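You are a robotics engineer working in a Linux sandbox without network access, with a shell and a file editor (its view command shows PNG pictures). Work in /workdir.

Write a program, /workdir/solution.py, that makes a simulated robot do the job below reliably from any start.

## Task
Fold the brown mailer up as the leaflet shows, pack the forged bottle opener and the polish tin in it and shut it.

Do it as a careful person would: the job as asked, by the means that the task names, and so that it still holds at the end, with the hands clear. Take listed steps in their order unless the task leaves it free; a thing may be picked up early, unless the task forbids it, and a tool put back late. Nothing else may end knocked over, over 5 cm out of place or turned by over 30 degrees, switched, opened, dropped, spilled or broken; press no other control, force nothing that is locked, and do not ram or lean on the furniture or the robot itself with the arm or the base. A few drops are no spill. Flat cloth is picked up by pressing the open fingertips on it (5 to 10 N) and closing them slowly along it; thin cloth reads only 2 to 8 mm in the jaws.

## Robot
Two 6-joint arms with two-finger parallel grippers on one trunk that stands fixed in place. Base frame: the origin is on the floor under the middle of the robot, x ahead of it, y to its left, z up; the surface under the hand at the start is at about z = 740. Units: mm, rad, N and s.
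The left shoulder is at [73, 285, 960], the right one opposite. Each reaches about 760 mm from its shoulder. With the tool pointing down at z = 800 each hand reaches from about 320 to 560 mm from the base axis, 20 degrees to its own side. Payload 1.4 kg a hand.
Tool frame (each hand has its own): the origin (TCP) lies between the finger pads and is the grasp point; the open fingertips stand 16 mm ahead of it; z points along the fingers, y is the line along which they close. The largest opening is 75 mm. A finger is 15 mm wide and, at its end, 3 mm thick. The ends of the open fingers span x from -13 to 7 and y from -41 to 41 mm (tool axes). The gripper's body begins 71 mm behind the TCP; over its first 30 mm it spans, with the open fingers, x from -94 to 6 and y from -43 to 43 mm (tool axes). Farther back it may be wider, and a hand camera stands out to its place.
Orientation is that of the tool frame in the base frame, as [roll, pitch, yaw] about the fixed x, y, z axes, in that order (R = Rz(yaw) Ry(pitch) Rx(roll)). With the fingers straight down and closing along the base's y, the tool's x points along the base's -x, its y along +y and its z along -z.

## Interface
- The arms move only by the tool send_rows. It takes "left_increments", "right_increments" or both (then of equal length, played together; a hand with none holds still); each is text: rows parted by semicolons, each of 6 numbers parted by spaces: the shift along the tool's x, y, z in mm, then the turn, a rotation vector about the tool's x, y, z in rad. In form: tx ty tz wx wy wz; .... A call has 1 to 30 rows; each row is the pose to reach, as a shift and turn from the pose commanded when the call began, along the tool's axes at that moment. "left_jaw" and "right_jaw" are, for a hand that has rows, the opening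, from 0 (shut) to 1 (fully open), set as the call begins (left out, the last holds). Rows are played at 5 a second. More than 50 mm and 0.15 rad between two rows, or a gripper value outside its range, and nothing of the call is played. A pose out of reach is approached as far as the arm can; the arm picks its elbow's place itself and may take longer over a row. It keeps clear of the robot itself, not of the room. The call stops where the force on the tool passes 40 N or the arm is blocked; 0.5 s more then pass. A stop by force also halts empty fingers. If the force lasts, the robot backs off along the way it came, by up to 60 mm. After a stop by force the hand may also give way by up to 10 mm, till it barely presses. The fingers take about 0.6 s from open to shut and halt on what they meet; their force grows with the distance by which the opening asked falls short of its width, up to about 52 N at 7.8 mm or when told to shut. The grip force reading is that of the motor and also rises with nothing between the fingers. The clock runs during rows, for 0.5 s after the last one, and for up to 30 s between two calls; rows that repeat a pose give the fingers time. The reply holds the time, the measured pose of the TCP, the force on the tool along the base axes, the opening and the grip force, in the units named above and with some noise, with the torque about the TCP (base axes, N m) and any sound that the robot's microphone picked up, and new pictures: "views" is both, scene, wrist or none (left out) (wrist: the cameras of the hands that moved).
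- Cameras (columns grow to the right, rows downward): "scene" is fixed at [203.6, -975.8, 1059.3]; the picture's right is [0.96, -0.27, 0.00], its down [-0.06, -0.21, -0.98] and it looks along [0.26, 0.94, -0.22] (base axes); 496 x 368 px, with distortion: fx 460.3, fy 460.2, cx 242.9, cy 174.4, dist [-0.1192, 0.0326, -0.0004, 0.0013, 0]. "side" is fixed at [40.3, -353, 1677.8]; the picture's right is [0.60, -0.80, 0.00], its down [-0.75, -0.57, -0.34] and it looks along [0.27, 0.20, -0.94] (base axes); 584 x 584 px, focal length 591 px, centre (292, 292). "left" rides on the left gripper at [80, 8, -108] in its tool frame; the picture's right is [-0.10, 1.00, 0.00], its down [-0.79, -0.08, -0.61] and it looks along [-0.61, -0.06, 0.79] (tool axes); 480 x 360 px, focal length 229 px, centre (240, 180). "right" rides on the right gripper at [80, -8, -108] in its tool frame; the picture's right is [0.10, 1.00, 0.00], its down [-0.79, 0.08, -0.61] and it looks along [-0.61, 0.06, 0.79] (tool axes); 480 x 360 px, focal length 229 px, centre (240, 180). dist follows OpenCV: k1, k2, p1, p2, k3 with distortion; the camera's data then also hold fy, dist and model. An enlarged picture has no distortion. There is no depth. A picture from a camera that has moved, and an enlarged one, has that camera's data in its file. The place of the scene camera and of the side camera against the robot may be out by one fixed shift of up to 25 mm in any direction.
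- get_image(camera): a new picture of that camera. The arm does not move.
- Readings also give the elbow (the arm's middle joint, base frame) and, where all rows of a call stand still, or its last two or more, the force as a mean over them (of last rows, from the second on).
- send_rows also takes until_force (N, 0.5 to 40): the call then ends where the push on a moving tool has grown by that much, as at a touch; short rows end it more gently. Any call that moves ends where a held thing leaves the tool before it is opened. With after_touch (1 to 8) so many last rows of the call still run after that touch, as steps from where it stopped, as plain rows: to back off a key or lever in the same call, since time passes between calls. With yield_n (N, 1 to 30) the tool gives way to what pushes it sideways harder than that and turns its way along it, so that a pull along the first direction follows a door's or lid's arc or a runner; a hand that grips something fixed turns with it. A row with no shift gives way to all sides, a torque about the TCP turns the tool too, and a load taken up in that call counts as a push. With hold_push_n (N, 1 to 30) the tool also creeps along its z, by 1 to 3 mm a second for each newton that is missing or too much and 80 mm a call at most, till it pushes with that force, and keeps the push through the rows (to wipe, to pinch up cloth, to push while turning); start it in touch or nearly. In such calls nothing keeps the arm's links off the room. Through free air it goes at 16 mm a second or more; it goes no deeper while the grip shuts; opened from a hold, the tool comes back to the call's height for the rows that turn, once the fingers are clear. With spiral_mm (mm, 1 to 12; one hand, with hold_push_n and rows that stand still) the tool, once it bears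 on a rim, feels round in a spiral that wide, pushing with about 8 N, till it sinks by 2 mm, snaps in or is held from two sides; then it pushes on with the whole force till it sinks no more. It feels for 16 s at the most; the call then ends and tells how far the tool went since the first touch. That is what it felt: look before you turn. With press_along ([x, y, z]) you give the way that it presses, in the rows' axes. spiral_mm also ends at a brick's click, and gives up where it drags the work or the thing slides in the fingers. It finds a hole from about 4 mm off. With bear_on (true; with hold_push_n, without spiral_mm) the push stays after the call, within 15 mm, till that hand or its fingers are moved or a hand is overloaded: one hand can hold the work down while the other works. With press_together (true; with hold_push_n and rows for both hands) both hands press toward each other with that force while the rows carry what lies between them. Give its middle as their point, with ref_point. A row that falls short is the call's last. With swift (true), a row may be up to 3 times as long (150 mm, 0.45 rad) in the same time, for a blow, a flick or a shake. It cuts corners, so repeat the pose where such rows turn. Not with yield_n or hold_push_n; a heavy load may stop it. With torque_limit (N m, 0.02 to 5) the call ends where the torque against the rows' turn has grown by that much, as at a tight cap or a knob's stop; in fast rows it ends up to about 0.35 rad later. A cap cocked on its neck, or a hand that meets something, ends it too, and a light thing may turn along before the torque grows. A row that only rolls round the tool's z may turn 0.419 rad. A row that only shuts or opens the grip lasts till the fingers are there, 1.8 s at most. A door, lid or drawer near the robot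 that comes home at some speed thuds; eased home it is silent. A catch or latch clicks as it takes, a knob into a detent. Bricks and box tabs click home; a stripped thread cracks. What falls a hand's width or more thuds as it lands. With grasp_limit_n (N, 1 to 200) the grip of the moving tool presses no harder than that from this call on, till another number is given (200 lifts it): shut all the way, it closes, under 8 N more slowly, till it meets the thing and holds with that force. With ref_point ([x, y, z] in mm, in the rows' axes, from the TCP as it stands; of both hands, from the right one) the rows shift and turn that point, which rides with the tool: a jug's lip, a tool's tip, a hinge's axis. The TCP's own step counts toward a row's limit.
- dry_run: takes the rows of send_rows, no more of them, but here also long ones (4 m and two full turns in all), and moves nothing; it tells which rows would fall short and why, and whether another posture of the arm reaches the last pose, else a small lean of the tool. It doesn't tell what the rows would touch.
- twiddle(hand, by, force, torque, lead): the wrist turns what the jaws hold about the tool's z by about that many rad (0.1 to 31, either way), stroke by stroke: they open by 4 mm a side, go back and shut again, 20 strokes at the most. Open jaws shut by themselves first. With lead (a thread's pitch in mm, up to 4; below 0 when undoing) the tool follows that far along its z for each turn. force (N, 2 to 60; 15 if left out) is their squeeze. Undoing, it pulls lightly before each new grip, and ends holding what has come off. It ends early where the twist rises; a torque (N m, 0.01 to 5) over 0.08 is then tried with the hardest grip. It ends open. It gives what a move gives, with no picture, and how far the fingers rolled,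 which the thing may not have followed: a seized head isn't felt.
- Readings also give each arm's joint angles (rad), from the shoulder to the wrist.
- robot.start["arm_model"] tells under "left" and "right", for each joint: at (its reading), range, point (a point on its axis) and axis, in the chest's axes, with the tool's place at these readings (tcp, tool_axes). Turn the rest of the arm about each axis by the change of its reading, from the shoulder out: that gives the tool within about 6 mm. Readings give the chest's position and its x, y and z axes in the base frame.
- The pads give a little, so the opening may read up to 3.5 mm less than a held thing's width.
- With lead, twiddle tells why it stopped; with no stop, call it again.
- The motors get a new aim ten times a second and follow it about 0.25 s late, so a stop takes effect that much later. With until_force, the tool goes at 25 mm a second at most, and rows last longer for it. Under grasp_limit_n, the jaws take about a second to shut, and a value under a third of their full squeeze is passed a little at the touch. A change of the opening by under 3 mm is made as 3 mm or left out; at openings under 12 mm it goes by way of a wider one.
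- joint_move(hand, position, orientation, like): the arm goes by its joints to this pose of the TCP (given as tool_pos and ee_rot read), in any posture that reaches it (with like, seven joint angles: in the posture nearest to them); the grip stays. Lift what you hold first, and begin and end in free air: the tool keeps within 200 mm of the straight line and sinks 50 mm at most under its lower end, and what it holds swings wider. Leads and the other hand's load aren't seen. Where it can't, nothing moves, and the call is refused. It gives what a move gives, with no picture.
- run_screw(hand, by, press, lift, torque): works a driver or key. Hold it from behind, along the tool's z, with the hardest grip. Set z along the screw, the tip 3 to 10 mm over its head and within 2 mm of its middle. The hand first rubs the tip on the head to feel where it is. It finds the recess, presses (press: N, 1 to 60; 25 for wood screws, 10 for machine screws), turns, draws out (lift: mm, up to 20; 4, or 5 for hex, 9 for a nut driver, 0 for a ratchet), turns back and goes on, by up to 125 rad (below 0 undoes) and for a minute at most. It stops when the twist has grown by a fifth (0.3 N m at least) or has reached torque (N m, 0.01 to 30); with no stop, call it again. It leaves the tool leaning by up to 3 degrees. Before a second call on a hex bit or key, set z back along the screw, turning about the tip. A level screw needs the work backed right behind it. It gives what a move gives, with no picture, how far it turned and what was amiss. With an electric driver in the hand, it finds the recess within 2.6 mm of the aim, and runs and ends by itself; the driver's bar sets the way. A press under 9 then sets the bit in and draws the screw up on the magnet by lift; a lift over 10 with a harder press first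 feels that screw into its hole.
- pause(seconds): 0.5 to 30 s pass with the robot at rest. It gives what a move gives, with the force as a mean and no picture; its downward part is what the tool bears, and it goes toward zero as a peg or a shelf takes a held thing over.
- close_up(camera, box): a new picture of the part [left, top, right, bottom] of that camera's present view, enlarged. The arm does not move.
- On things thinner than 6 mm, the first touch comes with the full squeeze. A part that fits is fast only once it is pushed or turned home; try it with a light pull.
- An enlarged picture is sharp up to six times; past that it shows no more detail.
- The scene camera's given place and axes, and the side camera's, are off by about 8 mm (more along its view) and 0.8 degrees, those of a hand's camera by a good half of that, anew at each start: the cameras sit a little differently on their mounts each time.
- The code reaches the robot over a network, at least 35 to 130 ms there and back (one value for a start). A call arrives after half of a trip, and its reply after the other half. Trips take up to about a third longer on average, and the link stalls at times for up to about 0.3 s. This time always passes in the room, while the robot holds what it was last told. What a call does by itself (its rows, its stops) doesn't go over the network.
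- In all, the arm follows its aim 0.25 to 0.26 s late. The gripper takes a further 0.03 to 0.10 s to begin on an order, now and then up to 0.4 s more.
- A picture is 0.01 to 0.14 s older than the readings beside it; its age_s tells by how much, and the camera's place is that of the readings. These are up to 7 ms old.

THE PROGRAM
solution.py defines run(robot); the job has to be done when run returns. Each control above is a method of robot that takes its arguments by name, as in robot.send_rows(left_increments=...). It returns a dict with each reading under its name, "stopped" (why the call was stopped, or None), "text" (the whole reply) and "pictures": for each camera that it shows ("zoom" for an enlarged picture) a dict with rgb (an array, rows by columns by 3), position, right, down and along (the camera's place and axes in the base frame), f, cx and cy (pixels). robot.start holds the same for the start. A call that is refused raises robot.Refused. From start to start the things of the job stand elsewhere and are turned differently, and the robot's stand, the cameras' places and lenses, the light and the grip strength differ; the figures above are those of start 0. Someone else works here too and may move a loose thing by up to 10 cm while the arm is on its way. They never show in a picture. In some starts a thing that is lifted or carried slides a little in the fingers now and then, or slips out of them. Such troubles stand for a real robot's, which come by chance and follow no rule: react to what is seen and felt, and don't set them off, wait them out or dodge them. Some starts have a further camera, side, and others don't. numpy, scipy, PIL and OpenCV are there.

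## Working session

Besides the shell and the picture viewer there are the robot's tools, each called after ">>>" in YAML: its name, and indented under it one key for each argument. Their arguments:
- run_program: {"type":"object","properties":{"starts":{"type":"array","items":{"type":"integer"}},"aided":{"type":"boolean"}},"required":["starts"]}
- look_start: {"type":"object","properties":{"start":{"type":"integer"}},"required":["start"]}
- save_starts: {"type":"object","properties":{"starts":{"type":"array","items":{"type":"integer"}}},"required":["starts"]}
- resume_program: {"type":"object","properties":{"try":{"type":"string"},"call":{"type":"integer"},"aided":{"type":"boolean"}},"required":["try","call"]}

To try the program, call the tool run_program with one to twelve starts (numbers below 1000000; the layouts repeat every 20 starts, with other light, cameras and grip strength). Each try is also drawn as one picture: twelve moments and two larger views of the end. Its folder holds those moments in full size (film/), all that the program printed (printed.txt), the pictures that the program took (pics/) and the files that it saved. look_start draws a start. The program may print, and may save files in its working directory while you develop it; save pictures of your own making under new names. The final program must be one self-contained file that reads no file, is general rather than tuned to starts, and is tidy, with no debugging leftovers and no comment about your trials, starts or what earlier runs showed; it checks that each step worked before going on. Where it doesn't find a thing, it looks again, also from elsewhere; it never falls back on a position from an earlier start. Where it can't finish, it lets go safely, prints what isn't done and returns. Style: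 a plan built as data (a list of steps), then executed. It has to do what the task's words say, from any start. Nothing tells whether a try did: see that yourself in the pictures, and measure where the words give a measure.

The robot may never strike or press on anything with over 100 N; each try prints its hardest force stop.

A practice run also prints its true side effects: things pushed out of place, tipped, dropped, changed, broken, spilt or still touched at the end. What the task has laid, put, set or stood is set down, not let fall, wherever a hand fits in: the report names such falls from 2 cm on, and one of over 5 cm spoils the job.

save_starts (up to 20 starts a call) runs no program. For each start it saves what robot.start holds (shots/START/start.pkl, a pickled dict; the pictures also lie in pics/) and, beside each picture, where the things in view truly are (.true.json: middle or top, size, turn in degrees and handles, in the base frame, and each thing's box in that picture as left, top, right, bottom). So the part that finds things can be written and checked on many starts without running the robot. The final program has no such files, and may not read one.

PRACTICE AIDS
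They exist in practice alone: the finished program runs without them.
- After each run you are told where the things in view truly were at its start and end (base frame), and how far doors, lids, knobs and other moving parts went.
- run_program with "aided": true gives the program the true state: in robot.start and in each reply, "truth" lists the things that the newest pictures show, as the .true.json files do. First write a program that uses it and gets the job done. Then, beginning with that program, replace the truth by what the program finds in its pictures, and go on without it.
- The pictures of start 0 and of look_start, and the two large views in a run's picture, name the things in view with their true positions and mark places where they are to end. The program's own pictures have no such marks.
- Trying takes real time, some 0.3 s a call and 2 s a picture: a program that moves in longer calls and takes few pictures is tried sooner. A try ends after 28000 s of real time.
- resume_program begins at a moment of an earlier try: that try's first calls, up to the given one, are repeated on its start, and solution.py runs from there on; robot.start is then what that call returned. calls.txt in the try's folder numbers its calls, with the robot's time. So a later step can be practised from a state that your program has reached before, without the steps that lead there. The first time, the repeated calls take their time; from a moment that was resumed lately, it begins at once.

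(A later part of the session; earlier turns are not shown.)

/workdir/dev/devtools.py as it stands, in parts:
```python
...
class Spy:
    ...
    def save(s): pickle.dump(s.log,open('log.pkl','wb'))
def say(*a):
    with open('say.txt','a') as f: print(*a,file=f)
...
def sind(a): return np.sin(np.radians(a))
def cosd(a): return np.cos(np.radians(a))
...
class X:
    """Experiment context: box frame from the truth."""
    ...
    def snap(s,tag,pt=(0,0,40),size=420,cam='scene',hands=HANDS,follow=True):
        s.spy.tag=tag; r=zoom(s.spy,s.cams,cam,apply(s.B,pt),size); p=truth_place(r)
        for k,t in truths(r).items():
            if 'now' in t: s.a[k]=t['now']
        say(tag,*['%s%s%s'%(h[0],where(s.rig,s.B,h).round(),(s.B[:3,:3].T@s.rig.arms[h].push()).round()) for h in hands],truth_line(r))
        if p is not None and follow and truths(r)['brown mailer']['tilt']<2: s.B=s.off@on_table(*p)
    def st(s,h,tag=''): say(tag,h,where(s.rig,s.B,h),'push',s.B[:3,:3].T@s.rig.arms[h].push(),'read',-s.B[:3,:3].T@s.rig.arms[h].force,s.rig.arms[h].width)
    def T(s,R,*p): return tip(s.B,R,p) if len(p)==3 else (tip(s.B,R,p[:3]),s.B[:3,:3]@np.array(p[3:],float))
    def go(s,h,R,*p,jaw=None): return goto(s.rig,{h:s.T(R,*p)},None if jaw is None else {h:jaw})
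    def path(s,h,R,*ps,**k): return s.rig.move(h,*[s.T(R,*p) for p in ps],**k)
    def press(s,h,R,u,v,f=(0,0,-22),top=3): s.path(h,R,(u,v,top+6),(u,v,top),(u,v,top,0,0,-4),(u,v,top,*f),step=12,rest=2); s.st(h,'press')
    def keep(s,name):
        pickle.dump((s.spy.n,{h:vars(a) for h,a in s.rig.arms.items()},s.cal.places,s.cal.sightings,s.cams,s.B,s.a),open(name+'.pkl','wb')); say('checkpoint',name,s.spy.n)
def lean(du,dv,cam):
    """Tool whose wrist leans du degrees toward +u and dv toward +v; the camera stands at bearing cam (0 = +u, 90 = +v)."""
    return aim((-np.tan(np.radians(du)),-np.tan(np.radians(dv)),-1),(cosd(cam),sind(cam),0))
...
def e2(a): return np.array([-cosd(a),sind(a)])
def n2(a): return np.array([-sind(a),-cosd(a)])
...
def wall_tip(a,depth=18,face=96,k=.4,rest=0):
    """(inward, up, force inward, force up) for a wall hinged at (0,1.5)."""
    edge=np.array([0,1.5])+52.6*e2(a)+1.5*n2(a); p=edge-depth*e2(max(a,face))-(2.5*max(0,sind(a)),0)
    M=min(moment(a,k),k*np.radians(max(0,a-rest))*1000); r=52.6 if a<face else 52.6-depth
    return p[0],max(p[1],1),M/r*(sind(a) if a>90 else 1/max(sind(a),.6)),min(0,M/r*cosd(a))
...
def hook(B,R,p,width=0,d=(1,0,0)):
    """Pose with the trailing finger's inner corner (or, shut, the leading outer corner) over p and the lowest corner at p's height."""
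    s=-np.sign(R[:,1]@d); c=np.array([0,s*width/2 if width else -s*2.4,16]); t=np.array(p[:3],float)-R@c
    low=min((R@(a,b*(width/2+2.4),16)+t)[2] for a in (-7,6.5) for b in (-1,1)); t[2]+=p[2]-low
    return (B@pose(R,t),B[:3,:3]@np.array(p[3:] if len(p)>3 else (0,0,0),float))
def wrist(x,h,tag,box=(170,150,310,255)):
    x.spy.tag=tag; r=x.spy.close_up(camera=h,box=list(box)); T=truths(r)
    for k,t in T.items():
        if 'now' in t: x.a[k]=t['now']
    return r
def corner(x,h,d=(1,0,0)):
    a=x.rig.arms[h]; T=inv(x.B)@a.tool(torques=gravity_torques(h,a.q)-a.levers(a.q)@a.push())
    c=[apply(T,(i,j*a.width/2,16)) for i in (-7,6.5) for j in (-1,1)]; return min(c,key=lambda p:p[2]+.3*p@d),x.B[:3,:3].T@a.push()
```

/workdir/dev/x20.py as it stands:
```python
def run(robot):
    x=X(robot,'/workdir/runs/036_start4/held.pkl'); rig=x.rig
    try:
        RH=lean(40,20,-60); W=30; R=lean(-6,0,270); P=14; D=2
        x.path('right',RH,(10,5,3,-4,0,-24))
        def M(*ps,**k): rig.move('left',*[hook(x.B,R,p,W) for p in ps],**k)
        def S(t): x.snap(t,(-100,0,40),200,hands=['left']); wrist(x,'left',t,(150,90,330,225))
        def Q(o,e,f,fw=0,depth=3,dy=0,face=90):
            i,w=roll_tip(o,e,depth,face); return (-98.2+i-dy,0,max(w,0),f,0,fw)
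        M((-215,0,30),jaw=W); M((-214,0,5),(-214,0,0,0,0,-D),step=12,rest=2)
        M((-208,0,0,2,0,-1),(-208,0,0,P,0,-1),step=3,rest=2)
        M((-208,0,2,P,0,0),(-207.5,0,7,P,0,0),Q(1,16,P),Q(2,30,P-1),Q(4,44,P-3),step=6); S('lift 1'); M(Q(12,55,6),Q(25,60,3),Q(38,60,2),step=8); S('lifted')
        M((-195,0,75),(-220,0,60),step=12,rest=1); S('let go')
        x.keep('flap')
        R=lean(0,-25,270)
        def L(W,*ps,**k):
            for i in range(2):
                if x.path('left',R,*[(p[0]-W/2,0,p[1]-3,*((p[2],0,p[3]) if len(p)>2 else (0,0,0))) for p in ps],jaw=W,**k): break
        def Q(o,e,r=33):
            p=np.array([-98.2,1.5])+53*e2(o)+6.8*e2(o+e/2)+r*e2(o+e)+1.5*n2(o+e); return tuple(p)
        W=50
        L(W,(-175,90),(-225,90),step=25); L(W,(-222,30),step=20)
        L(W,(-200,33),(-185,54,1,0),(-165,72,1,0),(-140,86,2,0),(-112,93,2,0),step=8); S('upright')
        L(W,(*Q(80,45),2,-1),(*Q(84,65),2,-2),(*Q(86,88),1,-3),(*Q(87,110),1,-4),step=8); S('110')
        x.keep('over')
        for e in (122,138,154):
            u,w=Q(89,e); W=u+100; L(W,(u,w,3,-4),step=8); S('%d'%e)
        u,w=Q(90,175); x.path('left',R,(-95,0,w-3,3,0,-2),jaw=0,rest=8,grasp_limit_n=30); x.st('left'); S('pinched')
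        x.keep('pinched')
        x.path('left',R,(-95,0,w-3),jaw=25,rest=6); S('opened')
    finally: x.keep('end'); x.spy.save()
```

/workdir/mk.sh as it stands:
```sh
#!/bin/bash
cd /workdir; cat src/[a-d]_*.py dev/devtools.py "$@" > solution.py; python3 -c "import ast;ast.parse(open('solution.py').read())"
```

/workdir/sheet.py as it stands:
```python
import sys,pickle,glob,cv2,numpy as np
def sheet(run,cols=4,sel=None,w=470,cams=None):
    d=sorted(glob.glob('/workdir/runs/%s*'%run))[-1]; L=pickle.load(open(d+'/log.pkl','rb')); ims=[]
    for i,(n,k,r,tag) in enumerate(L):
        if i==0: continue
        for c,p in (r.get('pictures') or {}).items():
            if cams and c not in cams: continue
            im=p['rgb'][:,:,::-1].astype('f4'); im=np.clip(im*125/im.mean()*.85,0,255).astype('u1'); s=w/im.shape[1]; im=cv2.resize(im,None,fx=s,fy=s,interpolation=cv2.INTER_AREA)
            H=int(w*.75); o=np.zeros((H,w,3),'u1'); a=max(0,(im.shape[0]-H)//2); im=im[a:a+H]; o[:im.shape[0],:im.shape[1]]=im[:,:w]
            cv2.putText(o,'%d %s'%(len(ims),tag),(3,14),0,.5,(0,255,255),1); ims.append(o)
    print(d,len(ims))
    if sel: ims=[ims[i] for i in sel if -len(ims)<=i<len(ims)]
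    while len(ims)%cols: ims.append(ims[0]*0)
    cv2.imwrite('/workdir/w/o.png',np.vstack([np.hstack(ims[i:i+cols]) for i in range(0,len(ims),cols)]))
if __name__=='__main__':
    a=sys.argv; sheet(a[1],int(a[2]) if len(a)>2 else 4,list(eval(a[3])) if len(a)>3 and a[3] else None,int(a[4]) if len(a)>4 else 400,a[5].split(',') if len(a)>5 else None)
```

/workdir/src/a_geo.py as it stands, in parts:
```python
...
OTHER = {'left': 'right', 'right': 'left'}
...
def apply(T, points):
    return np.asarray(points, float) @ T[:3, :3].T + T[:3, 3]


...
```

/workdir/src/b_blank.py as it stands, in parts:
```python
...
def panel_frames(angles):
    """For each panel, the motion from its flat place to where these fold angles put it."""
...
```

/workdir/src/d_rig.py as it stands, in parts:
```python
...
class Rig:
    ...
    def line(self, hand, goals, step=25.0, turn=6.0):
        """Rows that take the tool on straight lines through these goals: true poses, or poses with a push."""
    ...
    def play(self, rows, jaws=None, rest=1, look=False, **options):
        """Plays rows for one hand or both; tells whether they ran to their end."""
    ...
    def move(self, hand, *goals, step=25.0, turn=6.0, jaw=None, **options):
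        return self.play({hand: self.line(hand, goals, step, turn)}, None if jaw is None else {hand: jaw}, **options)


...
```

```bash
cd /workdir; cat runs/040*/say.txt | cut -c1-130
```

```text
==> (-6, 0, 14, 6) [-208.2    3.6   -0.9] [13.9  0.4 -5.1] -> [-202.9    3.2   24. ] [13.3  0.8 -0.3] ok
==> (0, 0, 14, 6) [-181.2    4.3    3.2] [ 7.3  1.1 -9.3] -> [-159.5   -1.6   25. ] [-0.5 -0.1  2.7] FAIL
==> (-12, 0, 14, 6) [-207.9    4.7   -0.7] [13.8  0.3 -5.2] -> [-203.1    4.3   23.7] [13.2  0.4  0.5] ok
  !! 30 stopped in row 3 (right hand): the force on the tool passed its limit at 40 N (the readings are from after the stop); the 
 [349.0, -43.0, 742.0] yaw -95 tilt 0 | 
==> (-6, -20, 14, 6) [-186.1  -14.2   -0.6] [ 7.   1.6 -3. ] -> [-159.1   -1.3   34.4] [ 1.3  1.  -2.3] FAIL
==> (0, -20, 14, 6) [-202.8  -11.4   -1. ] [13.   1.9 -8. ] -> [-159.     0.    29.4] [0.8 0.3 0.3] FAIL
==> (-12, -20, 14, 6) [-169.9  -12.     5.5] [-0.8 -0.1  1.4] -> [-159.9   -3.    36.1] [-1.4 -0.5  1.5] FAIL
 [346.0, -106.0, 741.0] yaw -97 tilt 0 | 
==> (-6, 10, 14, 6) [-181.1   13.6    1.3] [ 6.4 -0.4 -4.3] -> [-160.1   11.1   29.5] [-0.2  0.1  0.8] FAIL
==> (0, 10, 14, 6) [-177.1   10.1    0.2] [ 5.7  0.6 -4.8] -> [-156.7   11.    23.9] [-1.3  0.6  3. ] FAIL
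==> (-12, 10, 14, 6) [-175.3   11.3    1.1] [ 2.   0.4 -0.1] -> [-161.3   11.4   32.5] [-0.7  0.2  1.2] FAIL
 [339.0, -136.0, 741.0] yaw -98 tilt 0 | 
==> (-6, 0, 11, 6) [-197.8   -4.9    0.9] [ 8.3  0.1 -5.8] -> [-185.9    8.2   26.2] [ 5.4  0.2 -0.1] FAIL
==> (0, 0, 11, 6) [-186.7    8.8    1.4] [ 6.   0.8 -6.2] -> [-182.6    7.6   23.2] [4.4 0.6 1.7] FAIL
==> (-12, 0, 11, 6) [-185.7    8.9    0.9] [ 2.8  0.6 -0.8] -> [-172.3    9.9   30.5] [0.2 0.2 1.5] FAIL
 [332.0, -156.0, 741.0] yaw -100 tilt 0 | 
==> (-6, -20, 11, 6) [-206.2  -10.5   -0.6] [10.8  1.  -6.9] -> [-165.6   -2.9   33.9] [ 1.4  1.  -2.1] FAIL
==> (0, -20, 11, 6) [-185.7   -7.4   -0.2] [ 5.4  1.  -4. ] -> [-164.5   -0.9   28.2] [ 0.1 -0.1  2.1] FAIL
==> (-12, -20, 11, 6) [-176.6   -8.2    4.2] [-0.4 -0.4  1. ] -> [-165.2    0.3   35. ] [-2.  -1.1  2.8] FAIL
 [319.0, -178.0, 741.0] yaw -106 tilt 0 | 
==> (-6, 10, 11, 6) [-194.1    5.3    1.4] [ 7.3  0.8 -5.8] -> [-192.6    0.9   15.8] [5.2 2.8 7.3] FAIL
  !! 103 None ['left hand out of reach, approached as far as the arm can: row 2 (row 2: the arm would meet the other arm; short by
==> (0, 10, 11, 6) [-208.6    6.5    2.2] [-0.2  0.1  0.3] -> [-208.6    6.5    2.2] [-0.2  0.1  0.3] FAIL
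  !! 104 None ['left hand out of reach, approached as far as the arm can: row 6 (row 6: the arm would meet the other arm; short by
press right [ 0.9 -9.1  7.8] push [  9.5   8.3 -10.7] read [ -2.2  -3.9 -10.1] 0.0
==> (-12, 10, 11, 6) [-186.2    5.3    0.2] [ 3.9  1.4 -2.1] -> [-182.     4.4   23.8] [3.1 1.7 3.9] FAIL
 [308.0, -196.0, 741.0] yaw -106 tilt 0 | 
==> (-6, 0, 14, 3) [-153.5   -1.6    3.5] [-3.4  0.8  4.1] -> [-144.2   -4.    28.6] [-6.4  1.   6.8] FAIL
==> (0, 0, 14, 3) [-152.3   -5.7    3.9] [-1.2  1.4 -0.3] -> [-143.    -3.4   24.7] [-5.1  0.8  5.9] FAIL
==> (-12, 0, 14, 3) [-156.3   -4.2    6.5] [-4.6  1.2  4.8] -> [-149.4   -3.5   32. ] [-6.5  0.6  6.7] FAIL
 [308.0, -196.0, 741.0] yaw -106 tilt 0 | 
==> (-6, -20, 14, 3) [-147.2   -5.1    9.3] [-5.3 -0.7  5.3] -> [-139.9   -2.5   34.3] [-7.7 -1.7  8.8] FAIL
==> (0, -20, 14, 3) [-146.    -4.9    4.9] [-3.4  0.   4.1] -> [-138.5    0.9   30.9] [-5.8 -1.7  7.3] FAIL
==> (-12, -20, 14, 3) [-151.8   -7.9    7.4] [-10.   -2.6  12.4] -> [-144.5   -4.5   36.6] [-9.3 -2.2 10.3] FAIL
 [307.0, -197.0, 741.0] yaw -106 tilt 0 | 
==> (-6, 10, 14, 3) [-156.6    6.     3.3] [-1.8  2.8  1.6] -> [-146.1    6.5   26.8] [-5.6  2.3  5.7] FAIL
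==> (0, 10, 14, 3) [-161.3    1.3    3. ] [ 1.3  3.1 -1.4] -> [-145.     7.7   23.1] [-4.5  1.8  5.1] FAIL
==> (-12, 10, 14, 3) [-153.7    8.4    4.3] [-5.4  2.1  4.8] -> [-147.4    7.7   29.7] [-7.2  2.2  6.6] FAIL
 [307.0, -198.0, 741.0] yaw -106 tilt 0 | 
checkpoint end 159
```

```bash
cd /workdir; cat >> dev/devtools.py <<'E'
def lift(x,h,edge,d,RH,hp,radius=57,cam=270,under=9,P=13,top=44,N=20,side=0):
    """edge: (u,v) of the free edge; d: unit push direction."""
    rig=x.rig; o=OTHER[h]; d=np.array([*d,0.]); e=np.array([*edge,0.]); W=30; n=np.cross((0,0,1),d)
    for k in range(4):
        R=lean(*(-under*d+side*n)[:2],cam)
        def H(s,w,f=0,fw=0): return hook(x.B,R,(*(e+s*d+(0,0,w)),*(f*d+(0,0,fw))),W,d)
        def both(goals,f,**kw): return rig.play({h:rig.line(h,goals,kw.pop('step')),o:rig.line(o,[x.T(RH,*hp,3,*(-f*d+(0,0,-N)))])},**kw)
        rig.move(h,H(-6,30),jaw=W,rest=0); rig.move(h,H(-5,5),H(-5,0,0,-2),step=12,rest=2)
        ok=both([H(.5,0,3,-1),H(.5,0,4,-5),H(.5,-1,P,-5)],.4*P,step=3,rest=2); c=corner(x,h,d)
        ok=ok and both([H(.5,2,P),H(1,7,P)]+[H(radius*(1-cosd(a)),radius*sind(a),P) for a in (16,26)],.4*P,step=6)
        c2=corner(x,h,d); say('lift',k,*c,*c2)
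        if ok and c2[1]@d>P/2: break
        rig.move(h,H(-10,35),rest=0); x.snap('retry',hands=[]); x.press(o,RH,*hp,(0,0,-N))
    both([H(radius*(1-cosd(a)),radius*sind(a),P*f) for a,f in ((35,.9),(top,.6))],0,step=6)
    return H
E
python3 - <<'E'
s=open('/workdir/dev/x20.py').read()
a=s.index("        x.path('right',RH"); b=s.index("        x.keep('flap')")
s=s[:a]+"""        def S(t): x.snap(t,(-100,0,40),200,hands=['left']); wrist(x,'left',t,(150,90,330,225))
        H=lift(x,'left',(-208.5,0),(1,0),RH,(10,5)); S('lift')
        rig.move('left',H(45,62,3),H(62,72,2),H(75,80,2),step=8); S('lifted')
        rig.move('left',H(30,70),H(-15,60),step=12); S('let go')
"""+s[b:]
open('/workdir/dev/x20.py','w').write(s)
E
./mk.sh dev/x20.py
```

```text
(no output)
```

>>> resume_program:
  try: "036_start4"
  call: 14
  aided: true

```text
start 4: the program ran to its end; ended at 76 s after 36 calls; force stops 0; side effects: wares box is still touched; picture: runs/041_start4/film.png
truly, at the start (base frame, mm): brown mailer middle [350.0, -43.0, 741.0], turned -95.0 degrees; forged bottle opener middle [582.0, -356.0, 750.0], turned -98.0 degrees; brown mailer inside top [354.0, -43.0, 743.0], turned -95.0 degrees; polish tin middle [524.0, 154.0, 750.0], turned -44.0 degrees; brown mailer left inner wall middle [365.0, 141.0, 741.0], turned to 0.0 degrees (shut 90.0, open 0.0); brown mailer right inner wall middle [335.0, -227.0, 741.0], turned to 0.0 degrees (shut 90.0, open 0.0); brown mailer left wall top middle [362.0, 111.0, 741.0], turned to 0.0 degrees (shut 90.0, open 0.0); brown mailer right wall top middle [337.0, -197.0, 741.0], turned to 0.0 degrees (shut 90.0, open 0.0); brown mailer left front ear middle [278.0, 83.0, 741.0], turned to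 -0.0 degrees (shut 90.0, open 0.0); brown mailer left outer wall middle [360.0, 82.0, 741.0], turned to -0.0 degrees (shut 90.0, open 0.0); brown mailer right front ear middle [259.0, -156.0, 741.0], turned to -0.0 degrees (shut 90.0, open 0.0); brown mailer right outer wall middle [340.0, -168.0, 741.0], turned to -0.0 degrees (shut 90.0, open 0.0); brown mailer left back ear middle [441.0, 70.0, 741.0], turned to 0.0 degrees (shut 90.0, open 0.0)
truly, at the end (base frame, mm): brown mailer middle [349.0, -43.0, 741.0], turned -95.0 degrees; forged bottle opener middle [582.0, -356.0, 750.0], turned -98.0 degrees; brown mailer inside top [353.0, -43.0, 743.0], turned -95.0 degrees; polish tin middle [524.0, 154.0, 750.0], turned -44.0 degrees; brown mailer left outer wall middle [360.0, 82.0, 742.0], turned to 0.2 degrees (shut 90.0, open 0.0); brown mailer left wall top middle [362.0, 111.0, 742.0], turned to -1.5 degrees (shut 90.0, open 0.0); brown mailer back wall middle [432.0, -50.0, 741.0], turned to 0.0 degrees (shut 90.0, open 0.0); brown mailer left front ear middle [278.0, 83.0, 742.0], turned to 0.0 degrees (shut 90.0, open 0.0); brown mailer left inner wall middle [364.0, 139.0, 750.0], turned to 19.8 degrees (shut 90.0, open 0.0); brown mailer front wall middle [267.0, -36.0, 741.0], turned to 0.0 degrees (shut 90.0, open 0.0); brown mailer left back ear middle [441.0, 70.0, 742.0], turned to 0.0 degrees (shut 90.0, open 0.0); brown mailer right outer wall middle [339.0, -168.0, 741.0], turned to 0.0 degrees (shut 90.0, open 0.0); brown mailer right back ear middle [421.0, -169.0, 742.0], turned to 0.0 degrees (shut 90.0, open 0.0); brown mailer right wall top middle [337.0, -197.0, 742.0], turned to -0.0 degrees (shut 90.0, open 0.0); brown mailer right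 front ear middle [258.0, -156.0, 742.0], turned to 0.0 degrees (shut 90.0, open 0.0); brown mailer lid middle [513.0, -56.0, 742.0], turned to -0.0 degrees (shut 90.0, open 0.0)
truly, parts that move: brown mailer left inner wall turns from 90 (shut) to 0 (open) degrees: 0 at the start, 0 to 34.1 on the way, 19.8 at the end; brown mailer right inner wall turns from 90 (shut) to 0 (open) degrees: 0 at the start, 0 to 0 on the way, -0 at the end; brown mailer left wall top turns from 90 (shut) to 0 (open) degrees: 0 at the start, -1.5 to 15 on the way, -1.5 at the end; brown mailer right wall top turns from 90 (shut) to 0 (open) degrees: 0 at the start, 0 to 0 on the way, -0 at the end; brown mailer left front ear turns from 90 (shut) to 0 (open) degrees: -0 at the start, -0 to -0 on the way, 0 at the end; brown mailer left outer wall turns from 90 (shut) to 0 (open) degrees: -0 at the start, -0 to 0.2 on the way, 0.2 at the end; brown mailer right front ear turns from 90 (shut) to 0 (open) degrees: -0 at the start, -0 to -0 on the way, 0 at the end; brown mailer right outer wall turns from 90 (shut) to 0 (open) degrees: -0 at the start, -0 to -0 on the way, 0 at the end
```

```bash
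cd /workdir; cat runs/041*/say.txt; python3 sheet.py 041 7 '[-14,-12,-10,-8,-6,-4,-2,-13,-11,-9,-7,-5,-3,-1]' 240
```

```text
lift 0 [-207.6    5.1   -0.6] [12.8  0.3 -4.5] [-201.7    4.4   26. ] [12.9  0.5 -0.6]
lift l[-175.   -2.   42.][7. 0. 1.] [350.0, -43.0, 741.0] yaw -95 tilt 0 | Linner 34, Lwall top 15
lifted l[-112.    1.   85.][-0. -0. -0.] [350.0, -43.0, 741.0] yaw -95 tilt 0 | Linner 20, Lwall top -2
let go l[-208.   -2.   62.][-1.  0.  2.] [350.0, -43.0, 741.0] yaw -95 tilt 0 | Linner 20, Lwall top -2
checkpoint flap 27
upright l[-129.    2.   94.][-0. -0.  0.] [350.0, -43.0, 741.0] yaw -95 tilt 0 | Linner 20, Lwall top -2
110 l[-90.  -7.  45.][0. 0. 0.] [350.0, -43.0, 741.0] yaw -95 tilt 0 | Linner 20, Lwall top -2
checkpoint over 35
122 l[-75.  -6.  40.][ 1.  1. -2.] [350.0, -43.0, 741.0] yaw -95 tilt 0 | Linner 20, Lwall top -2
138 l[-76.  -4.  32.][ 0.  0. -1.] [350.0, -43.0, 741.0] yaw -95 tilt 0 | Linner 20, Lwall top -2
154 l[-81.  -3.  26.][ 1.  0. -2.] [350.0, -43.0, 741.0] yaw -95 tilt 0 | Linner 20, Lwall top -2
 left [-85.6  -1.1  21.3] push [-0.1 -0.3  1. ] read [-0.6 -0.2  0.5] 0.0
pinched l[-86.  -1.  21.][-0. -0.  1.] [350.0, -43.0, 741.0] yaw -95 tilt 0 | Linner 20, Lwall top -2
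checkpoint pinched 47
opened l[-95.  -1.  21.][-1. -0.  1.] [349.0, -43.0, 741.0] yaw -95 tilt 0 | Linner 20, Lwall top -2
checkpoint end 50
/workdir/runs/041_start4 20
```

```bash
cd /workdir; python3 - <<'E'
s=open('/workdir/dev/devtools.py').read()
s=s.replace("both([H(radius*(1-cosd(a)),radius*sind(a),P*f) for a,f in ((35,.9),(top,.6))],0,step=6)","both([H(radius*(1-cosd(35)),radius*sind(35),P),H(radius*.4,radius*.6,P*.7),H(radius*.65,radius*.62,4)],0,step=6)")
open('/workdir/dev/devtools.py','w').write(s)
s=open('/workdir/dev/x20.py').read()
s=s.replace("H(45,62,3),H(62,72,2),H(75,80,2)","H(52,48,3),H(70,62,2)")
open('/workdir/dev/x20.py','w').write(s)
E
./mk.sh dev/x20.py
```

```text
(no output)
```

>>> resume_program:
  try: "036_start4"
  call: 14
  aided: true

```text
start 4: the program ran to its end; ended at 76 s after 36 calls; force stops 0; side effects: wares box is still touched; picture: runs/042_start4/film.png
truly, at the start (base frame, mm): brown mailer middle [350.0, -43.0, 741.0], turned -95.0 degrees; forged bottle opener middle [582.0, -356.0, 750.0], turned -98.0 degrees; brown mailer inside top [354.0, -43.0, 743.0], turned -95.0 degrees; polish tin middle [524.0, 154.0, 750.0], turned -44.0 degrees; brown mailer left inner wall middle [365.0, 141.0, 741.0], turned to 0.0 degrees (shut 90.0, open 0.0); brown mailer right inner wall middle [335.0, -227.0, 741.0], turned to 0.0 degrees (shut 90.0, open 0.0); brown mailer left wall top middle [362.0, 111.0, 741.0], turned to 0.0 degrees (shut 90.0, open 0.0); brown mailer right wall top middle [337.0, -197.0, 741.0], turned to 0.0 degrees (shut 90.0, open 0.0); brown mailer left front ear middle [278.0, 83.0, 741.0], turned to -0.0 degrees (shut 90.0, open 0.0); brown mailer left outer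 wall middle [360.0, 82.0, 741.0], turned to -0.0 degrees (shut 90.0, open 0.0); brown mailer right front ear middle [259.0, -156.0, 741.0], turned to -0.0 degrees (shut 90.0, open 0.0); brown mailer right outer wall middle [340.0, -168.0, 741.0], turned to -0.0 degrees (shut 90.0, open 0.0); brown mailer left back ear middle [441.0, 70.0, 741.0], turned to 0.0 degrees (shut 90.0, open 0.0)
truly, at the end (base frame, mm): brown mailer middle [349.0, -43.0, 741.0], turned -95.0 degrees; forged bottle opener middle [582.0, -356.0, 750.0], turned -98.0 degrees; brown mailer inside top [353.0, -43.0, 743.0], turned -95.0 degrees; polish tin middle [524.0, 154.0, 750.0], turned -44.0 degrees; brown mailer left outer wall middle [360.0, 82.0, 742.0], turned to 0.0 degrees (shut 90.0, open 0.0); brown mailer left wall top middle [362.0, 111.0, 742.0], turned to -0.4 degrees (shut 90.0, open 0.0); brown mailer back wall middle [432.0, -50.0, 741.0], turned to 0.0 degrees (shut 90.0, open 0.0); brown mailer left front ear middle [278.0, 83.0, 742.0], turned to 0.0 degrees (shut 90.0, open 0.0); brown mailer left inner wall middle [364.0, 136.0, 756.0], turned to 33.5 degrees (shut 90.0, open 0.0); brown mailer front wall middle [267.0, -36.0, 741.0], turned to 0.0 degrees (shut 90.0, open 0.0); brown mailer left back ear middle [441.0, 70.0, 742.0], turned to 0.0 degrees (shut 90.0, open 0.0); brown mailer right outer wall middle [339.0, -168.0, 741.0], turned to 0.0 degrees (shut 90.0, open 0.0); brown mailer right back ear middle [421.0, -169.0, 742.0], turned to 0.0 degrees (shut 90.0, open 0.0); brown mailer right wall top middle [337.0, -197.0, 742.0], turned to -0.0 degrees (shut 90.0, open 0.0); brown mailer right front ear middle [258.0, -156.0, 742.0], turned to 0.0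 degrees (shut 90.0, open 0.0); brown mailer lid middle [513.0, -56.0, 742.0], turned to -0.0 degrees (shut 90.0, open 0.0)
truly, parts that move: brown mailer left inner wall turns from 90 (shut) to 0 (open) degrees: 0 at the start, 0 to 36 on the way, 33.5 at the end; brown mailer right inner wall turns from 90 (shut) to 0 (open) degrees: 0 at the start, 0 to 0 on the way, -0 at the end; brown mailer left wall top turns from 90 (shut) to 0 (open) degrees: 0 at the start, -0.4 to 13.8 on the way, -0.4 at the end; brown mailer right wall top turns from 90 (shut) to 0 (open) degrees: 0 at the start, 0 to 0 on the way, -0 at the end; brown mailer left front ear turns from 90 (shut) to 0 (open) degrees: -0 at the start, -0 to -0 on the way, 0 at the end; brown mailer left outer wall turns from 90 (shut) to 0 (open) degrees: -0 at the start, -0.1 to 0.1 on the way, 0 at the end; brown mailer right front ear turns from 90 (shut) to 0 (open) degrees: -0 at the start, -0 to -0 on the way, 0 at the end; brown mailer right outer wall turns from 90 (shut) to 0 (open) degrees: -0 at the start, -0 to -0 on the way, 0 at the end
```

```bash
cd /workdir; cat runs/042*/say.txt; python3 sheet.py 042 7 '[-14,-12,-10,-8,-6,-4,-2,-13,-11,-9,-7,-5,-3,-1]' 240
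```

```text
lift 0 [-207.5    4.8   -0.2] [12.9  0.4 -5. ] [-202.1    4.1   24.6] [12.4  0.4  1.1]
lift l[-176.   -3.   40.][11. -0. -6.] [350.0, -43.0, 741.0] yaw -95 tilt 0 | Linner 36, Lwall top 11
lifted l[-119.    1.   67.][ 1. -0. -1.] [350.0, -43.0, 741.0] yaw -95 tilt 0 | Linner 34
let go l[-209.   -3.   61.][-0.  1.  2.] [350.0, -43.0, 741.0] yaw -95 tilt 0 | Linner 34
checkpoint flap 27
upright l[-129.    2.   95.][ 0.  0. -2.] [350.0, -43.0, 741.0] yaw -95 tilt 0 | Linner 34
110 l[-88.  -6.  47.][-0.  0. -1.] [350.0, -43.0, 741.0] yaw -95 tilt 0 | Linner 34
checkpoint over 35
122 l[-75.  -6.  40.][ 0.  1. -2.] [350.0, -43.0, 741.0] yaw -95 tilt 0 | Linner 34
138 l[-77.  -4.  33.][ 0.  1. -2.] [350.0, -43.0, 741.0] yaw -95 tilt 0 | Linner 34
154 l[-81.  -3.  26.][ 1.  0. -2.] [350.0, -43.0, 741.0] yaw -95 tilt 0 | Linner 34
 left [-85.3  -1.3  22.2] push [ 0.3  0.4 -0.7] read [-0.   0.4 -0. ] 0.0
pinched l[-85.  -1.  22.][ 0.  0. -1.] [349.0, -43.0, 741.0] yaw -95 tilt 0 | Linner 34
checkpoint pinched 47
opened l[-95.  -1.  21.][-1. -0.  1.] [349.0, -43.0, 741.0] yaw -95 tilt 0 | Linner 34
checkpoint end 50
/workdir/runs/042_start4 20
```

```bash
cd /workdir; python3 - <<'E'
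s=open('/workdir/dev/x20.py').read()
a=s.index("        H=lift("); b=s.index("        R=lean(0,-25,270)")
s=s[:a]+s[b:]
s=s.replace("036_start4/held","042_start4/flap")
s=s.replace("L(W,(-222,30),step=20)","L(W,(-215,12),step=20)").replace("L(W,(-175,90),(-225,90),step=25)","L(W,(-175,60),(-215,60),step=25)")
s=s.replace("(-200,33),(-185,54,1,0),(-165,72,1,0),(-140,86,2,0),(-112,93,2,0)","(-198,12,2,0),(-184,40,2,0),(-160,64,2,0),(-135,80,2,0),(-112,88,2,0)")
open('/workdir/dev/x23.py','w').write(s)
E
./mk.sh dev/x23.py
```

```text
(no output)
```

>>> resume_program:
  try: "042_start4"
  call: 27
  aided: true

```text
start 4: the program ran to its end; ended at 76 s after 23 calls; force stops 0; side effects: wares box is still touched; wares box left side is still touched; wares box left inner is still touched; picture: runs/043_start4/film.png
truly, at the start (base frame, mm): brown mailer middle [350.0, -43.0, 741.0], turned -95.0 degrees; forged bottle opener middle [582.0, -356.0, 750.0], turned -98.0 degrees; brown mailer inside top [354.0, -43.0, 743.0], turned -95.0 degrees; polish tin middle [524.0, 154.0, 750.0], turned -44.0 degrees; brown mailer left inner wall middle [365.0, 141.0, 741.0], turned to 0.0 degrees (shut 90.0, open 0.0); brown mailer right inner wall middle [335.0, -227.0, 741.0], turned to 0.0 degrees (shut 90.0, open 0.0); brown mailer left wall top middle [362.0, 111.0, 741.0], turned to 0.0 degrees (shut 90.0, open 0.0); brown mailer right wall top middle [337.0, -197.0, 741.0], turned to 0.0 degrees (shut 90.0, open 0.0); brown mailer left front ear middle [278.0, 83.0, 741.0], turned to -0.0 degrees (shut 90.0, open 0.0); brown mailer left outer wall middle [360.0, 82.0, 741.0], turned to -0.0 degrees (shut 90.0, open 0.0); brown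 mailer right front ear middle [259.0, -156.0, 741.0], turned to -0.0 degrees (shut 90.0, open 0.0); brown mailer right outer wall middle [340.0, -168.0, 741.0], turned to -0.0 degrees (shut 90.0, open 0.0); brown mailer left back ear middle [441.0, 70.0, 741.0], turned to 0.0 degrees (shut 90.0, open 0.0)
truly, at the end (base frame, mm): brown mailer middle [349.0, -43.0, 741.0], turned -95.0 degrees; forged bottle opener middle [582.0, -356.0, 750.0], turned -98.0 degrees; brown mailer inside top [353.0, -43.0, 743.0], turned -95.0 degrees; polish tin middle [524.0, 154.0, 750.0], turned -44.0 degrees; brown mailer left inner wall middle [357.0, 52.0, 777.0], turned to 146.4 degrees (shut 90.0, open 0.0); brown mailer left outer wall middle [358.0, 60.0, 768.0], turned to 79.6 degrees (shut 90.0, open 0.0); brown mailer left wall top middle [358.0, 64.0, 797.0], turned to 16.0 degrees (shut 90.0, open 0.0); brown mailer back wall middle [432.0, -50.0, 741.0], turned to 0.0 degrees (shut 90.0, open 0.0); brown mailer left front ear middle [278.0, 83.0, 742.0], turned to 0.0 degrees (shut 90.0, open 0.0); brown mailer front wall middle [267.0, -36.0, 742.0], turned to 0.0 degrees (shut 90.0, open 0.0); brown mailer left back ear middle [441.0, 70.0, 742.0], turned to 0.0 degrees (shut 90.0, open 0.0); brown mailer right outer wall middle [339.0, -168.0, 741.0], turned to 0.0 degrees (shut 90.0, open 0.0); brown mailer right back ear middle [421.0, -169.0, 742.0], turned to 0.0 degrees (shut 90.0, open 0.0); brown mailer right wall top middle [337.0, -197.0, 742.0], turned to -0.0 degrees (shut 90.0, open 0.0); brown mailer right front ear middle [258.0, -156.0, 742.0], turned to 0.0 degrees (shut 90.0, open 0.0); brown mailer lid middle [513.0, -56.0, 742.0], turned to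 -0.0 degrees (shut 90.0, open 0.0)
truly, parts that move: brown mailer left inner wall turns from 90 (shut) to 0 (open) degrees: 0 at the start, 0 to 154.5 on the way, 146.4 at the end; brown mailer right inner wall turns from 90 (shut) to 0 (open) degrees: 0 at the start, 0 to 0 on the way, 0 at the end; brown mailer left wall top turns from 90 (shut) to 0 (open) degrees: 0 at the start, -0.4 to 25.5 on the way, 16 at the end; brown mailer right wall top turns from 90 (shut) to 0 (open) degrees: 0 at the start, 0 to 0 on the way, -0 at the end; brown mailer left front ear turns from 90 (shut) to 0 (open) degrees: -0 at the start, -0 to -0 on the way, 0 at the end; brown mailer left outer wall turns from 90 (shut) to 0 (open) degrees: -0 at the start, -0.1 to 100.5 on the way, 79.6 at the end; brown mailer right front ear turns from 90 (shut) to 0 (open) degrees: -0 at the start, -0 to -0 on the way, 0 at the end; brown mailer right outer wall turns from 90 (shut) to 0 (open) degrees: -0 at the start, -0 to -0 on the way, 0 at the end
```

```bash
cd /workdir; cat runs/043*/say.txt; python3 sheet.py 043 7 '[-14,-12,-10,-8,-6,-4,-2,-13,-11,-9,-7,-5,-3,-1]' 240
```

```text
upright l[-135.   -1.   89.][ 2.  1. -2.] [350.0, -43.0, 741.0] yaw -95 tilt 0 | Linner 63, Louter 54, Lwall top 9
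110 l[-87.  -1.  49.][-0. -1. -2.] [350.0, -43.0, 741.0] yaw -95 tilt 0 | Linner 108, Louter 81, Lwall top 12
checkpoint over 35
122 l[-78.  -2.  42.][ 2.  0. -3.] [350.0, -43.0, 741.0] yaw -95 tilt 0 | Linner 115, Louter 93, Lwall top 9
138 l[-78.  -2.  35.][ 1.  1. -4.] [350.0, -43.0, 741.0] yaw -95 tilt 0 | Linner 124, Louter 99, Lwall top 8
154 l[-82.  -1.  27.][ 1. -0. -2.] [349.0, -43.0, 741.0] yaw -95 tilt 0 | Linner 140, Louter 100, Lwall top 7
 left [-93.7  -0.8  24. ] push [ 3.4  1.5 -5.9] read [ 2.2  0.2 -5.3] 5.3
pinched l[-94.  -1.  24.][ 3.  1. -6.] [349.0, -43.0, 741.0] yaw -95 tilt 0 | Linner 154, Louter 91, Lwall top 26
checkpoint pinched 47
opened l[-95.   0.  22.][ 0. -0. -0.] [349.0, -43.0, 741.0] yaw -95 tilt 0 | Linner 146, Louter 80, Lwall top 16
checkpoint end 50
/workdir/runs/043_start4 14
```

```bash
cd /workdir; cat > dev/x24.py <<'E'
def roll(x,S,keep=True):
    rig=x.rig; R=lean(0,-25,270)
    def L(W,*ps,**k):
        for i in range(2):
            if x.path('left',R,*[(p[0]-W/2,0,p[1]-3,*((p[2],0,p[3]) if len(p)>2 else (0,0,0))) for p in ps],jaw=W,**k): break
    def Q(o,e,r=30):
        p=np.array([-98.2,1.5])+53*e2(o)+6.8*e2(o+min(e,90))+r*e2(o+e)+1.5*n2(o+e); return tuple(p)
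    W=50
    L(W,(-175,60),(-217,60),step=25); L(W,(-217,8),step=20)
    L(W,(-203,8,2,0),(-194,32,3,0),(-176,58,2,0),(-150,78,2,0),(-125,86,2,0),step=8); S('60')
    L(W,(-105,88,2,0),step=8); S('upright')
    L(W,(*Q(86,45),2,-1),(*Q(88,65),2,-2),(*Q(89,88),1,-3),step=8); S('88')
    L(W,(*Q(89,110),1,-4),step=8); S('110')
    x.keep('over')
    for e in (122,138,154):
        u,w=Q(89,e); W=u+100; L(W,(u,w,3,-4),step=8); S('%d'%e)
    u,w=Q(90,175); x.path('left',R,(-95,0,w-3,3,0,-2),jaw=0,rest=8,grasp_limit_n=15); x.st('left'); S('pinched')
    x.keep('pinched')
    x.path('left',R,(-95,0,w-3),jaw=25,rest=6); S('opened')
def run(robot):
    x=X(robot,'/workdir/runs/022_start4/b.pkl'); rig=x.rig
    try:
        RH=lean(40,20,-60); RW=lean(-20,-6,190); U=-25
        x.path('right',RH,(10,5,3),(10,5,25),(10,18,25),step=12); x.press('right',RH,10,18,(0,-3,-22))
        def P(a,rest):
            i,w,fi,fw=wall_tip(a,rest=rest); return (U,-56.4+i,w,0,fi,fw)
        S=lambda t,h=['left']:x.snap(t,(-80,-30,30),280,hands=h)
        x.path('left',RW,(U,-112,25),P(30,35),step=12)
        x.path('left',RW,*[P(a,35) for a in np.linspace(30,138,12)],step=15,rest=2); S('at 138')
        x.spy.pause(seconds=20); S('20 s')
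        x.path('left',RW,*[P(a,80) for a in np.linspace(138,55,7)],step=15,rest=1); S('back')
        x.path('left',RW,(U,-100,70),step=20)
        RE=lean(-45,0,270); a=x.a.get('front wall',88); f0=x.a.get('left front ear',0)
        def E(f,off=7,r=44):
            F=panel_frames({'front':a,'left front ear':f})['left front ear']; return tuple(apply(F,(-94.8-r,-56.4-14,1.5-off)))
        p=E(f0-20,14)
        x.go('left',RE,*p[:2],70); x.path('left',RE,p,step=20)
        x.path('left',RE,*[E(f) for f in np.linspace(f0-5,70,7)],step=15,rest=1); S('ear 70')
        x.path('left',RE,*[E(f) for f in np.linspace(85,158,6)],step=15,rest=2); S('ear 158'); x.spy.pause(seconds=8)
        x.path('left',RE,*[E(f) for f in np.linspace(140,50,6)],step=20,rest=1); S('ear back')
        x.path('left',RE,(-140,-25,70),(-200,0,70),step=20)
        x.keep('ear')
        def S(t): x.snap(t,(-100,0,40),200,hands=['left']); wrist(x,'left',t,(150,90,330,225))
        H=lift(x,'left',(-208.5,0),(1,0),RH,(10,18),P=9); S('lift')
        rig.move('left',H(0,45),H(-15,60),step=12); S('let go')
        x.keep('flap')
        roll(x,S)
    finally: x.keep('end'); x.spy.save()
E
./mk.sh dev/x24.py
```

```text
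(no output)
```

>>> resume_program:
  try: "022_start4"
  call: 73
  aided: true

```text
start 4: the program ran to its end; ended at 215 s after 66 calls; force stops 1, the hardest at 46 N; side effects: wares box is still touched; picture: runs/044_start4/film.png
truly, at the start (base frame, mm): brown mailer middle [350.0, -43.0, 741.0], turned -95.0 degrees; forged bottle opener middle [582.0, -356.0, 750.0], turned -98.0 degrees; brown mailer inside top [354.0, -43.0, 743.0], turned -95.0 degrees; polish tin middle [524.0, 154.0, 750.0], turned -44.0 degrees; brown mailer left inner wall middle [365.0, 141.0, 741.0], turned to 0.0 degrees (shut 90.0, open 0.0); brown mailer right inner wall middle [335.0, -227.0, 741.0], turned to 0.0 degrees (shut 90.0, open 0.0); brown mailer left wall top middle [362.0, 111.0, 741.0], turned to 0.0 degrees (shut 90.0, open 0.0); brown mailer right wall top middle [337.0, -197.0, 741.0], turned to 0.0 degrees (shut 90.0, open 0.0); brown mailer left front ear middle [278.0, 83.0, 741.0], turned to -0.0 degrees (shut 90.0, open 0.0); brown mailer left outer wall middle [360.0, 82.0, 741.0], turned to -0.0 degrees (shut 90.0, open 0.0); brown mailer right front ear middle [259.0, -156.0, 741.0], turned to -0.0 degrees (shut 90.0, open 0.0); brown mailer right outer wall middle [340.0, -168.0, 741.0], turned to -0.0 degrees (shut 90.0, open 0.0); brown mailer left back ear middle [441.0, 70.0, 741.0], turned to 0.0 degrees (shut 90.0, open 0.0)
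truly, at the end (base frame, mm): brown mailer middle [373.0, -145.0, 741.0], turned -98.0 degrees; forged bottle opener middle [582.0, -356.0, 750.0], turned -98.0 degrees; brown mailer inside top [377.0, -145.0, 743.0], turned -98.0 degrees; polish tin middle [524.0, 154.0, 750.0], turned -44.0 degrees; brown mailer left outer wall middle [390.0, -21.0, 742.0], turned to 0.4 degrees (shut 90.0, open 0.0); brown mailer back wall middle [456.0, -156.0, 742.0], turned to 0.0 degrees (shut 90.0, open 0.0); brown mailer left front ear middle [333.0, -19.0, 767.0], turned to 7.6 degrees (shut 90.0, open 0.0); brown mailer left wall top middle [394.0, 8.0, 743.0], turned to 23.3 degrees (shut 90.0, open 0.0); brown mailer front wall middle [313.0, -137.0, 767.0], turned to 81.0 degrees (shut 90.0, open 0.0); brown mailer left inner wall middle [398.0, 35.0, 755.0], turned to -0.7 degrees (shut 90.0, open 0.0); brown mailer left back ear middle [470.0, -37.0, 742.0], turned to 0.0 degrees (shut 90.0, open 0.0); brown mailer right outer wall middle [356.0, -269.0, 742.0], turned to 0.4 degrees (shut 90.0, open 0.0); brown mailer right back ear middle [438.0, -274.0, 742.0], turned to 0.4 degrees (shut 90.0, open 0.0); brown mailer right front ear middle [292.0, -254.0, 766.0], turned to -13.1 degrees (shut 90.0, open 0.0); brown mailer lid middle [536.0, -167.0, 742.0], turned to -0.0 degrees (shut 90.0, open 0.0); brown mailer right wall top middle [352.0, -298.0, 742.0], turned to -0.1 degrees (shut 90.0, open 0.0)
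truly, parts that move: brown mailer left inner wall turns from 90 (shut) to 0 (open) degrees: 0 at the start, -0.7 to 13.5 on the way, -0.7 at the end; brown mailer right inner wall turns from 90 (shut) to 0 (open) degrees: 0 at the start, 0 to 0 on the way, -0 at the end; brown mailer left wall top turns from 90 (shut) to 0 (open) degrees: 0 at the start, 0 to 42.8 on the way, 23.3 at the end; brown mailer right wall top turns from 90 (shut) to 0 (open) degrees: 0 at the start, -0.1 to 0 on the way, -0.1 at the end; brown mailer left front ear turns from 90 (shut) to 0 (open) degrees: -0 at the start, -27.9 to 23.6 on the way, 7.6 at the end; brown mailer left outer wall turns from 90 (shut) to 0 (open) degrees: -0 at the start, -1.5 to 3.1 on the way, 0.4 at the end; brown mailer right front ear turns from 90 (shut) to 0 (open) degrees: -0 at the start, -27.9 to -0 on the way, -13.1 at the end; brown mailer right outer wall turns from 90 (shut) to 0 (open) degrees: -0 at the start, -0 to 0.5 on the way, 0.4 at the end
```

```bash
cd /workdir; cat runs/044*/say.txt | sed 's/\[3[45][0-9].0, -4[0-9].0, 741.0\] yaw -9[0-9] tilt 0//'; python3 sheet.py 044 7 '[-14,-12,-10,-8,-6,-4,-2,-13,-11,-9,-7,-5,-3,-1]' 240
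```

```text
press right [ 8.4 16.8  7.3] push [  1.4  -2.4 -21.3] read [  0.3  -5.4 -24.8] 0.0
at 138 l[-25. -21.  31.][ 1.  7. -9.]  | front 144, Lfront ear -18, Rfront ear -18
20 s l[-25. -21.  31.][ 1.  7. -9.]  | front 146, Lfront ear -28, Rfront ear -28
back l[-24. -93.  27.][-1. -0.  3.]  | front 87, Lfront ear -13, Rfront ear -13
ear 70 l[-126.  -57.   24.][ 19.  10. -15.] [348.0, -45.0, 742.0] yaw -95 tilt 0 | front 99, Lfront ear 24, Louter -2, Lwall top 3, Rfront ear -13
  !! 88 stopped in row 2 (left hand): the force on the tool passed its limit at 46 N (the readings are from after the stop); the commanded pose is now the measured one []
ear 158 l[-125.  -57.   25.][ 0. -0. -0.] [347.0, -55.0, 742.0] yaw -96 tilt 0 | front 95, Lfront ear 18, Lwall top 1, Rfront ear -13
ear back l[-128.  -17.   15.][-6. -3.  5.] [363.0, -112.0, 741.0] yaw -99 tilt 0 | front 88, Lfront ear 7, Lwall top 1, Rfront ear -13
checkpoint ear 93
lift 0 [-183.1    6.5    1.2] [ 0.8 -2.9 -1.5] [-173.5    6.2   32.6] [ 0.8 -3.  -1.8]
retry [375.0, -137.0, 741.0] yaw -98 tilt 0 | front 87, Lfront ear 7, Linner 1, Lwall top 1, Rfront ear -13
press right [-2.6 16.7  9.4] push [  9.4   2.7 -14.2] read [ -1.2  -3.  -10.9] 0.0
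lift 1 [-202.6    1.6    0.7] [ 7.7 -2.1 -5. ] [-193.5    1.6   29.5] [ 7.1 -2.4 -2.6]
lift l[-158.    8.   46.][ 6. -3. -7.] [373.0, -145.0, 741.0] yaw -98 tilt 0 | front 83, Lfront ear 7, Linner 13, Louter 2, Lwall top 43, Rfront ear -13
let go l[-205.    9.   66.][-0. -2. -2.] [373.0, -145.0, 741.0] yaw -98 tilt 0 | front 83, Lfront ear 7, Lwall top 17, Rfront ear -13
checkpoint flap 110
60 l[-141.    8.   91.][-1. -3. -1.] [373.0, -145.0, 741.0] yaw -98 tilt 0 | front 81, Lfront ear 8, Lwall top 23, Rfront ear -13
upright l[-120.    9.   96.][-0. -2. -3.] [373.0, -145.0, 741.0] yaw -98 tilt 0 | front 81, Lfront ear 8, Lwall top 23, Rfront ear -13
88 l[-83.   6.  62.][-0. -2. -4.] [373.0, -145.0, 741.0] yaw -98 tilt 0 | front 81, Lfront ear 8, Lwall top 23, Rfront ear -13
110 l[-86.   5.  48.][ 0. -2. -4.] [373.0, -145.0, 741.0] yaw -98 tilt 0 | front 81, Lfront ear 8, Lwall top 23, Rfront ear -13
checkpoint over 124
122 l[-72.   6.  45.][ 0. -2. -4.] [373.0, -145.0, 741.0] yaw -98 tilt 0 | front 81, Lfront ear 8, Lwall top 23, Rfront ear -13
138 l[-75.   6.  39.][ 1. -2. -5.] [373.0, -145.0, 741.0] yaw -98 tilt 0 | front 81, Lfront ear 8, Lwall top 23, Rfront ear -13
154 l[-78.   6.  33.][ 1. -2. -4.] [373.0, -145.0, 741.0] yaw -98 tilt 0 | front 81, Lfront ear 8, Lwall top 23, Rfront ear -13
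 left [-81.9   9.1  32. ] push [ 0.4 -1.7 -3.5] read [-0.8 -0.6 -0.1] 0.0
pinched l[-82.   9.  32.][ 0. -2. -3.] [373.0, -145.0, 741.0] yaw -98 tilt 0 | front 81, Lfront ear 8, Lwall top 23, Rfront ear -13
checkpoint pinched 136
opened l[-93.  11.  32.][ 0. -2. -3.] [373.0, -145.0, 741.0] yaw -98 tilt 0 | front 81, Lfront ear 8, Lwall top 23, Rfront ear -13
checkpoint end 139
/workdir/runs/044_start4 29
```

```bash
cd /workdir; python3 sheet.py 044 4 '[1,2,3,4]' 400
```

```text
/workdir/runs/044_start4 29
```

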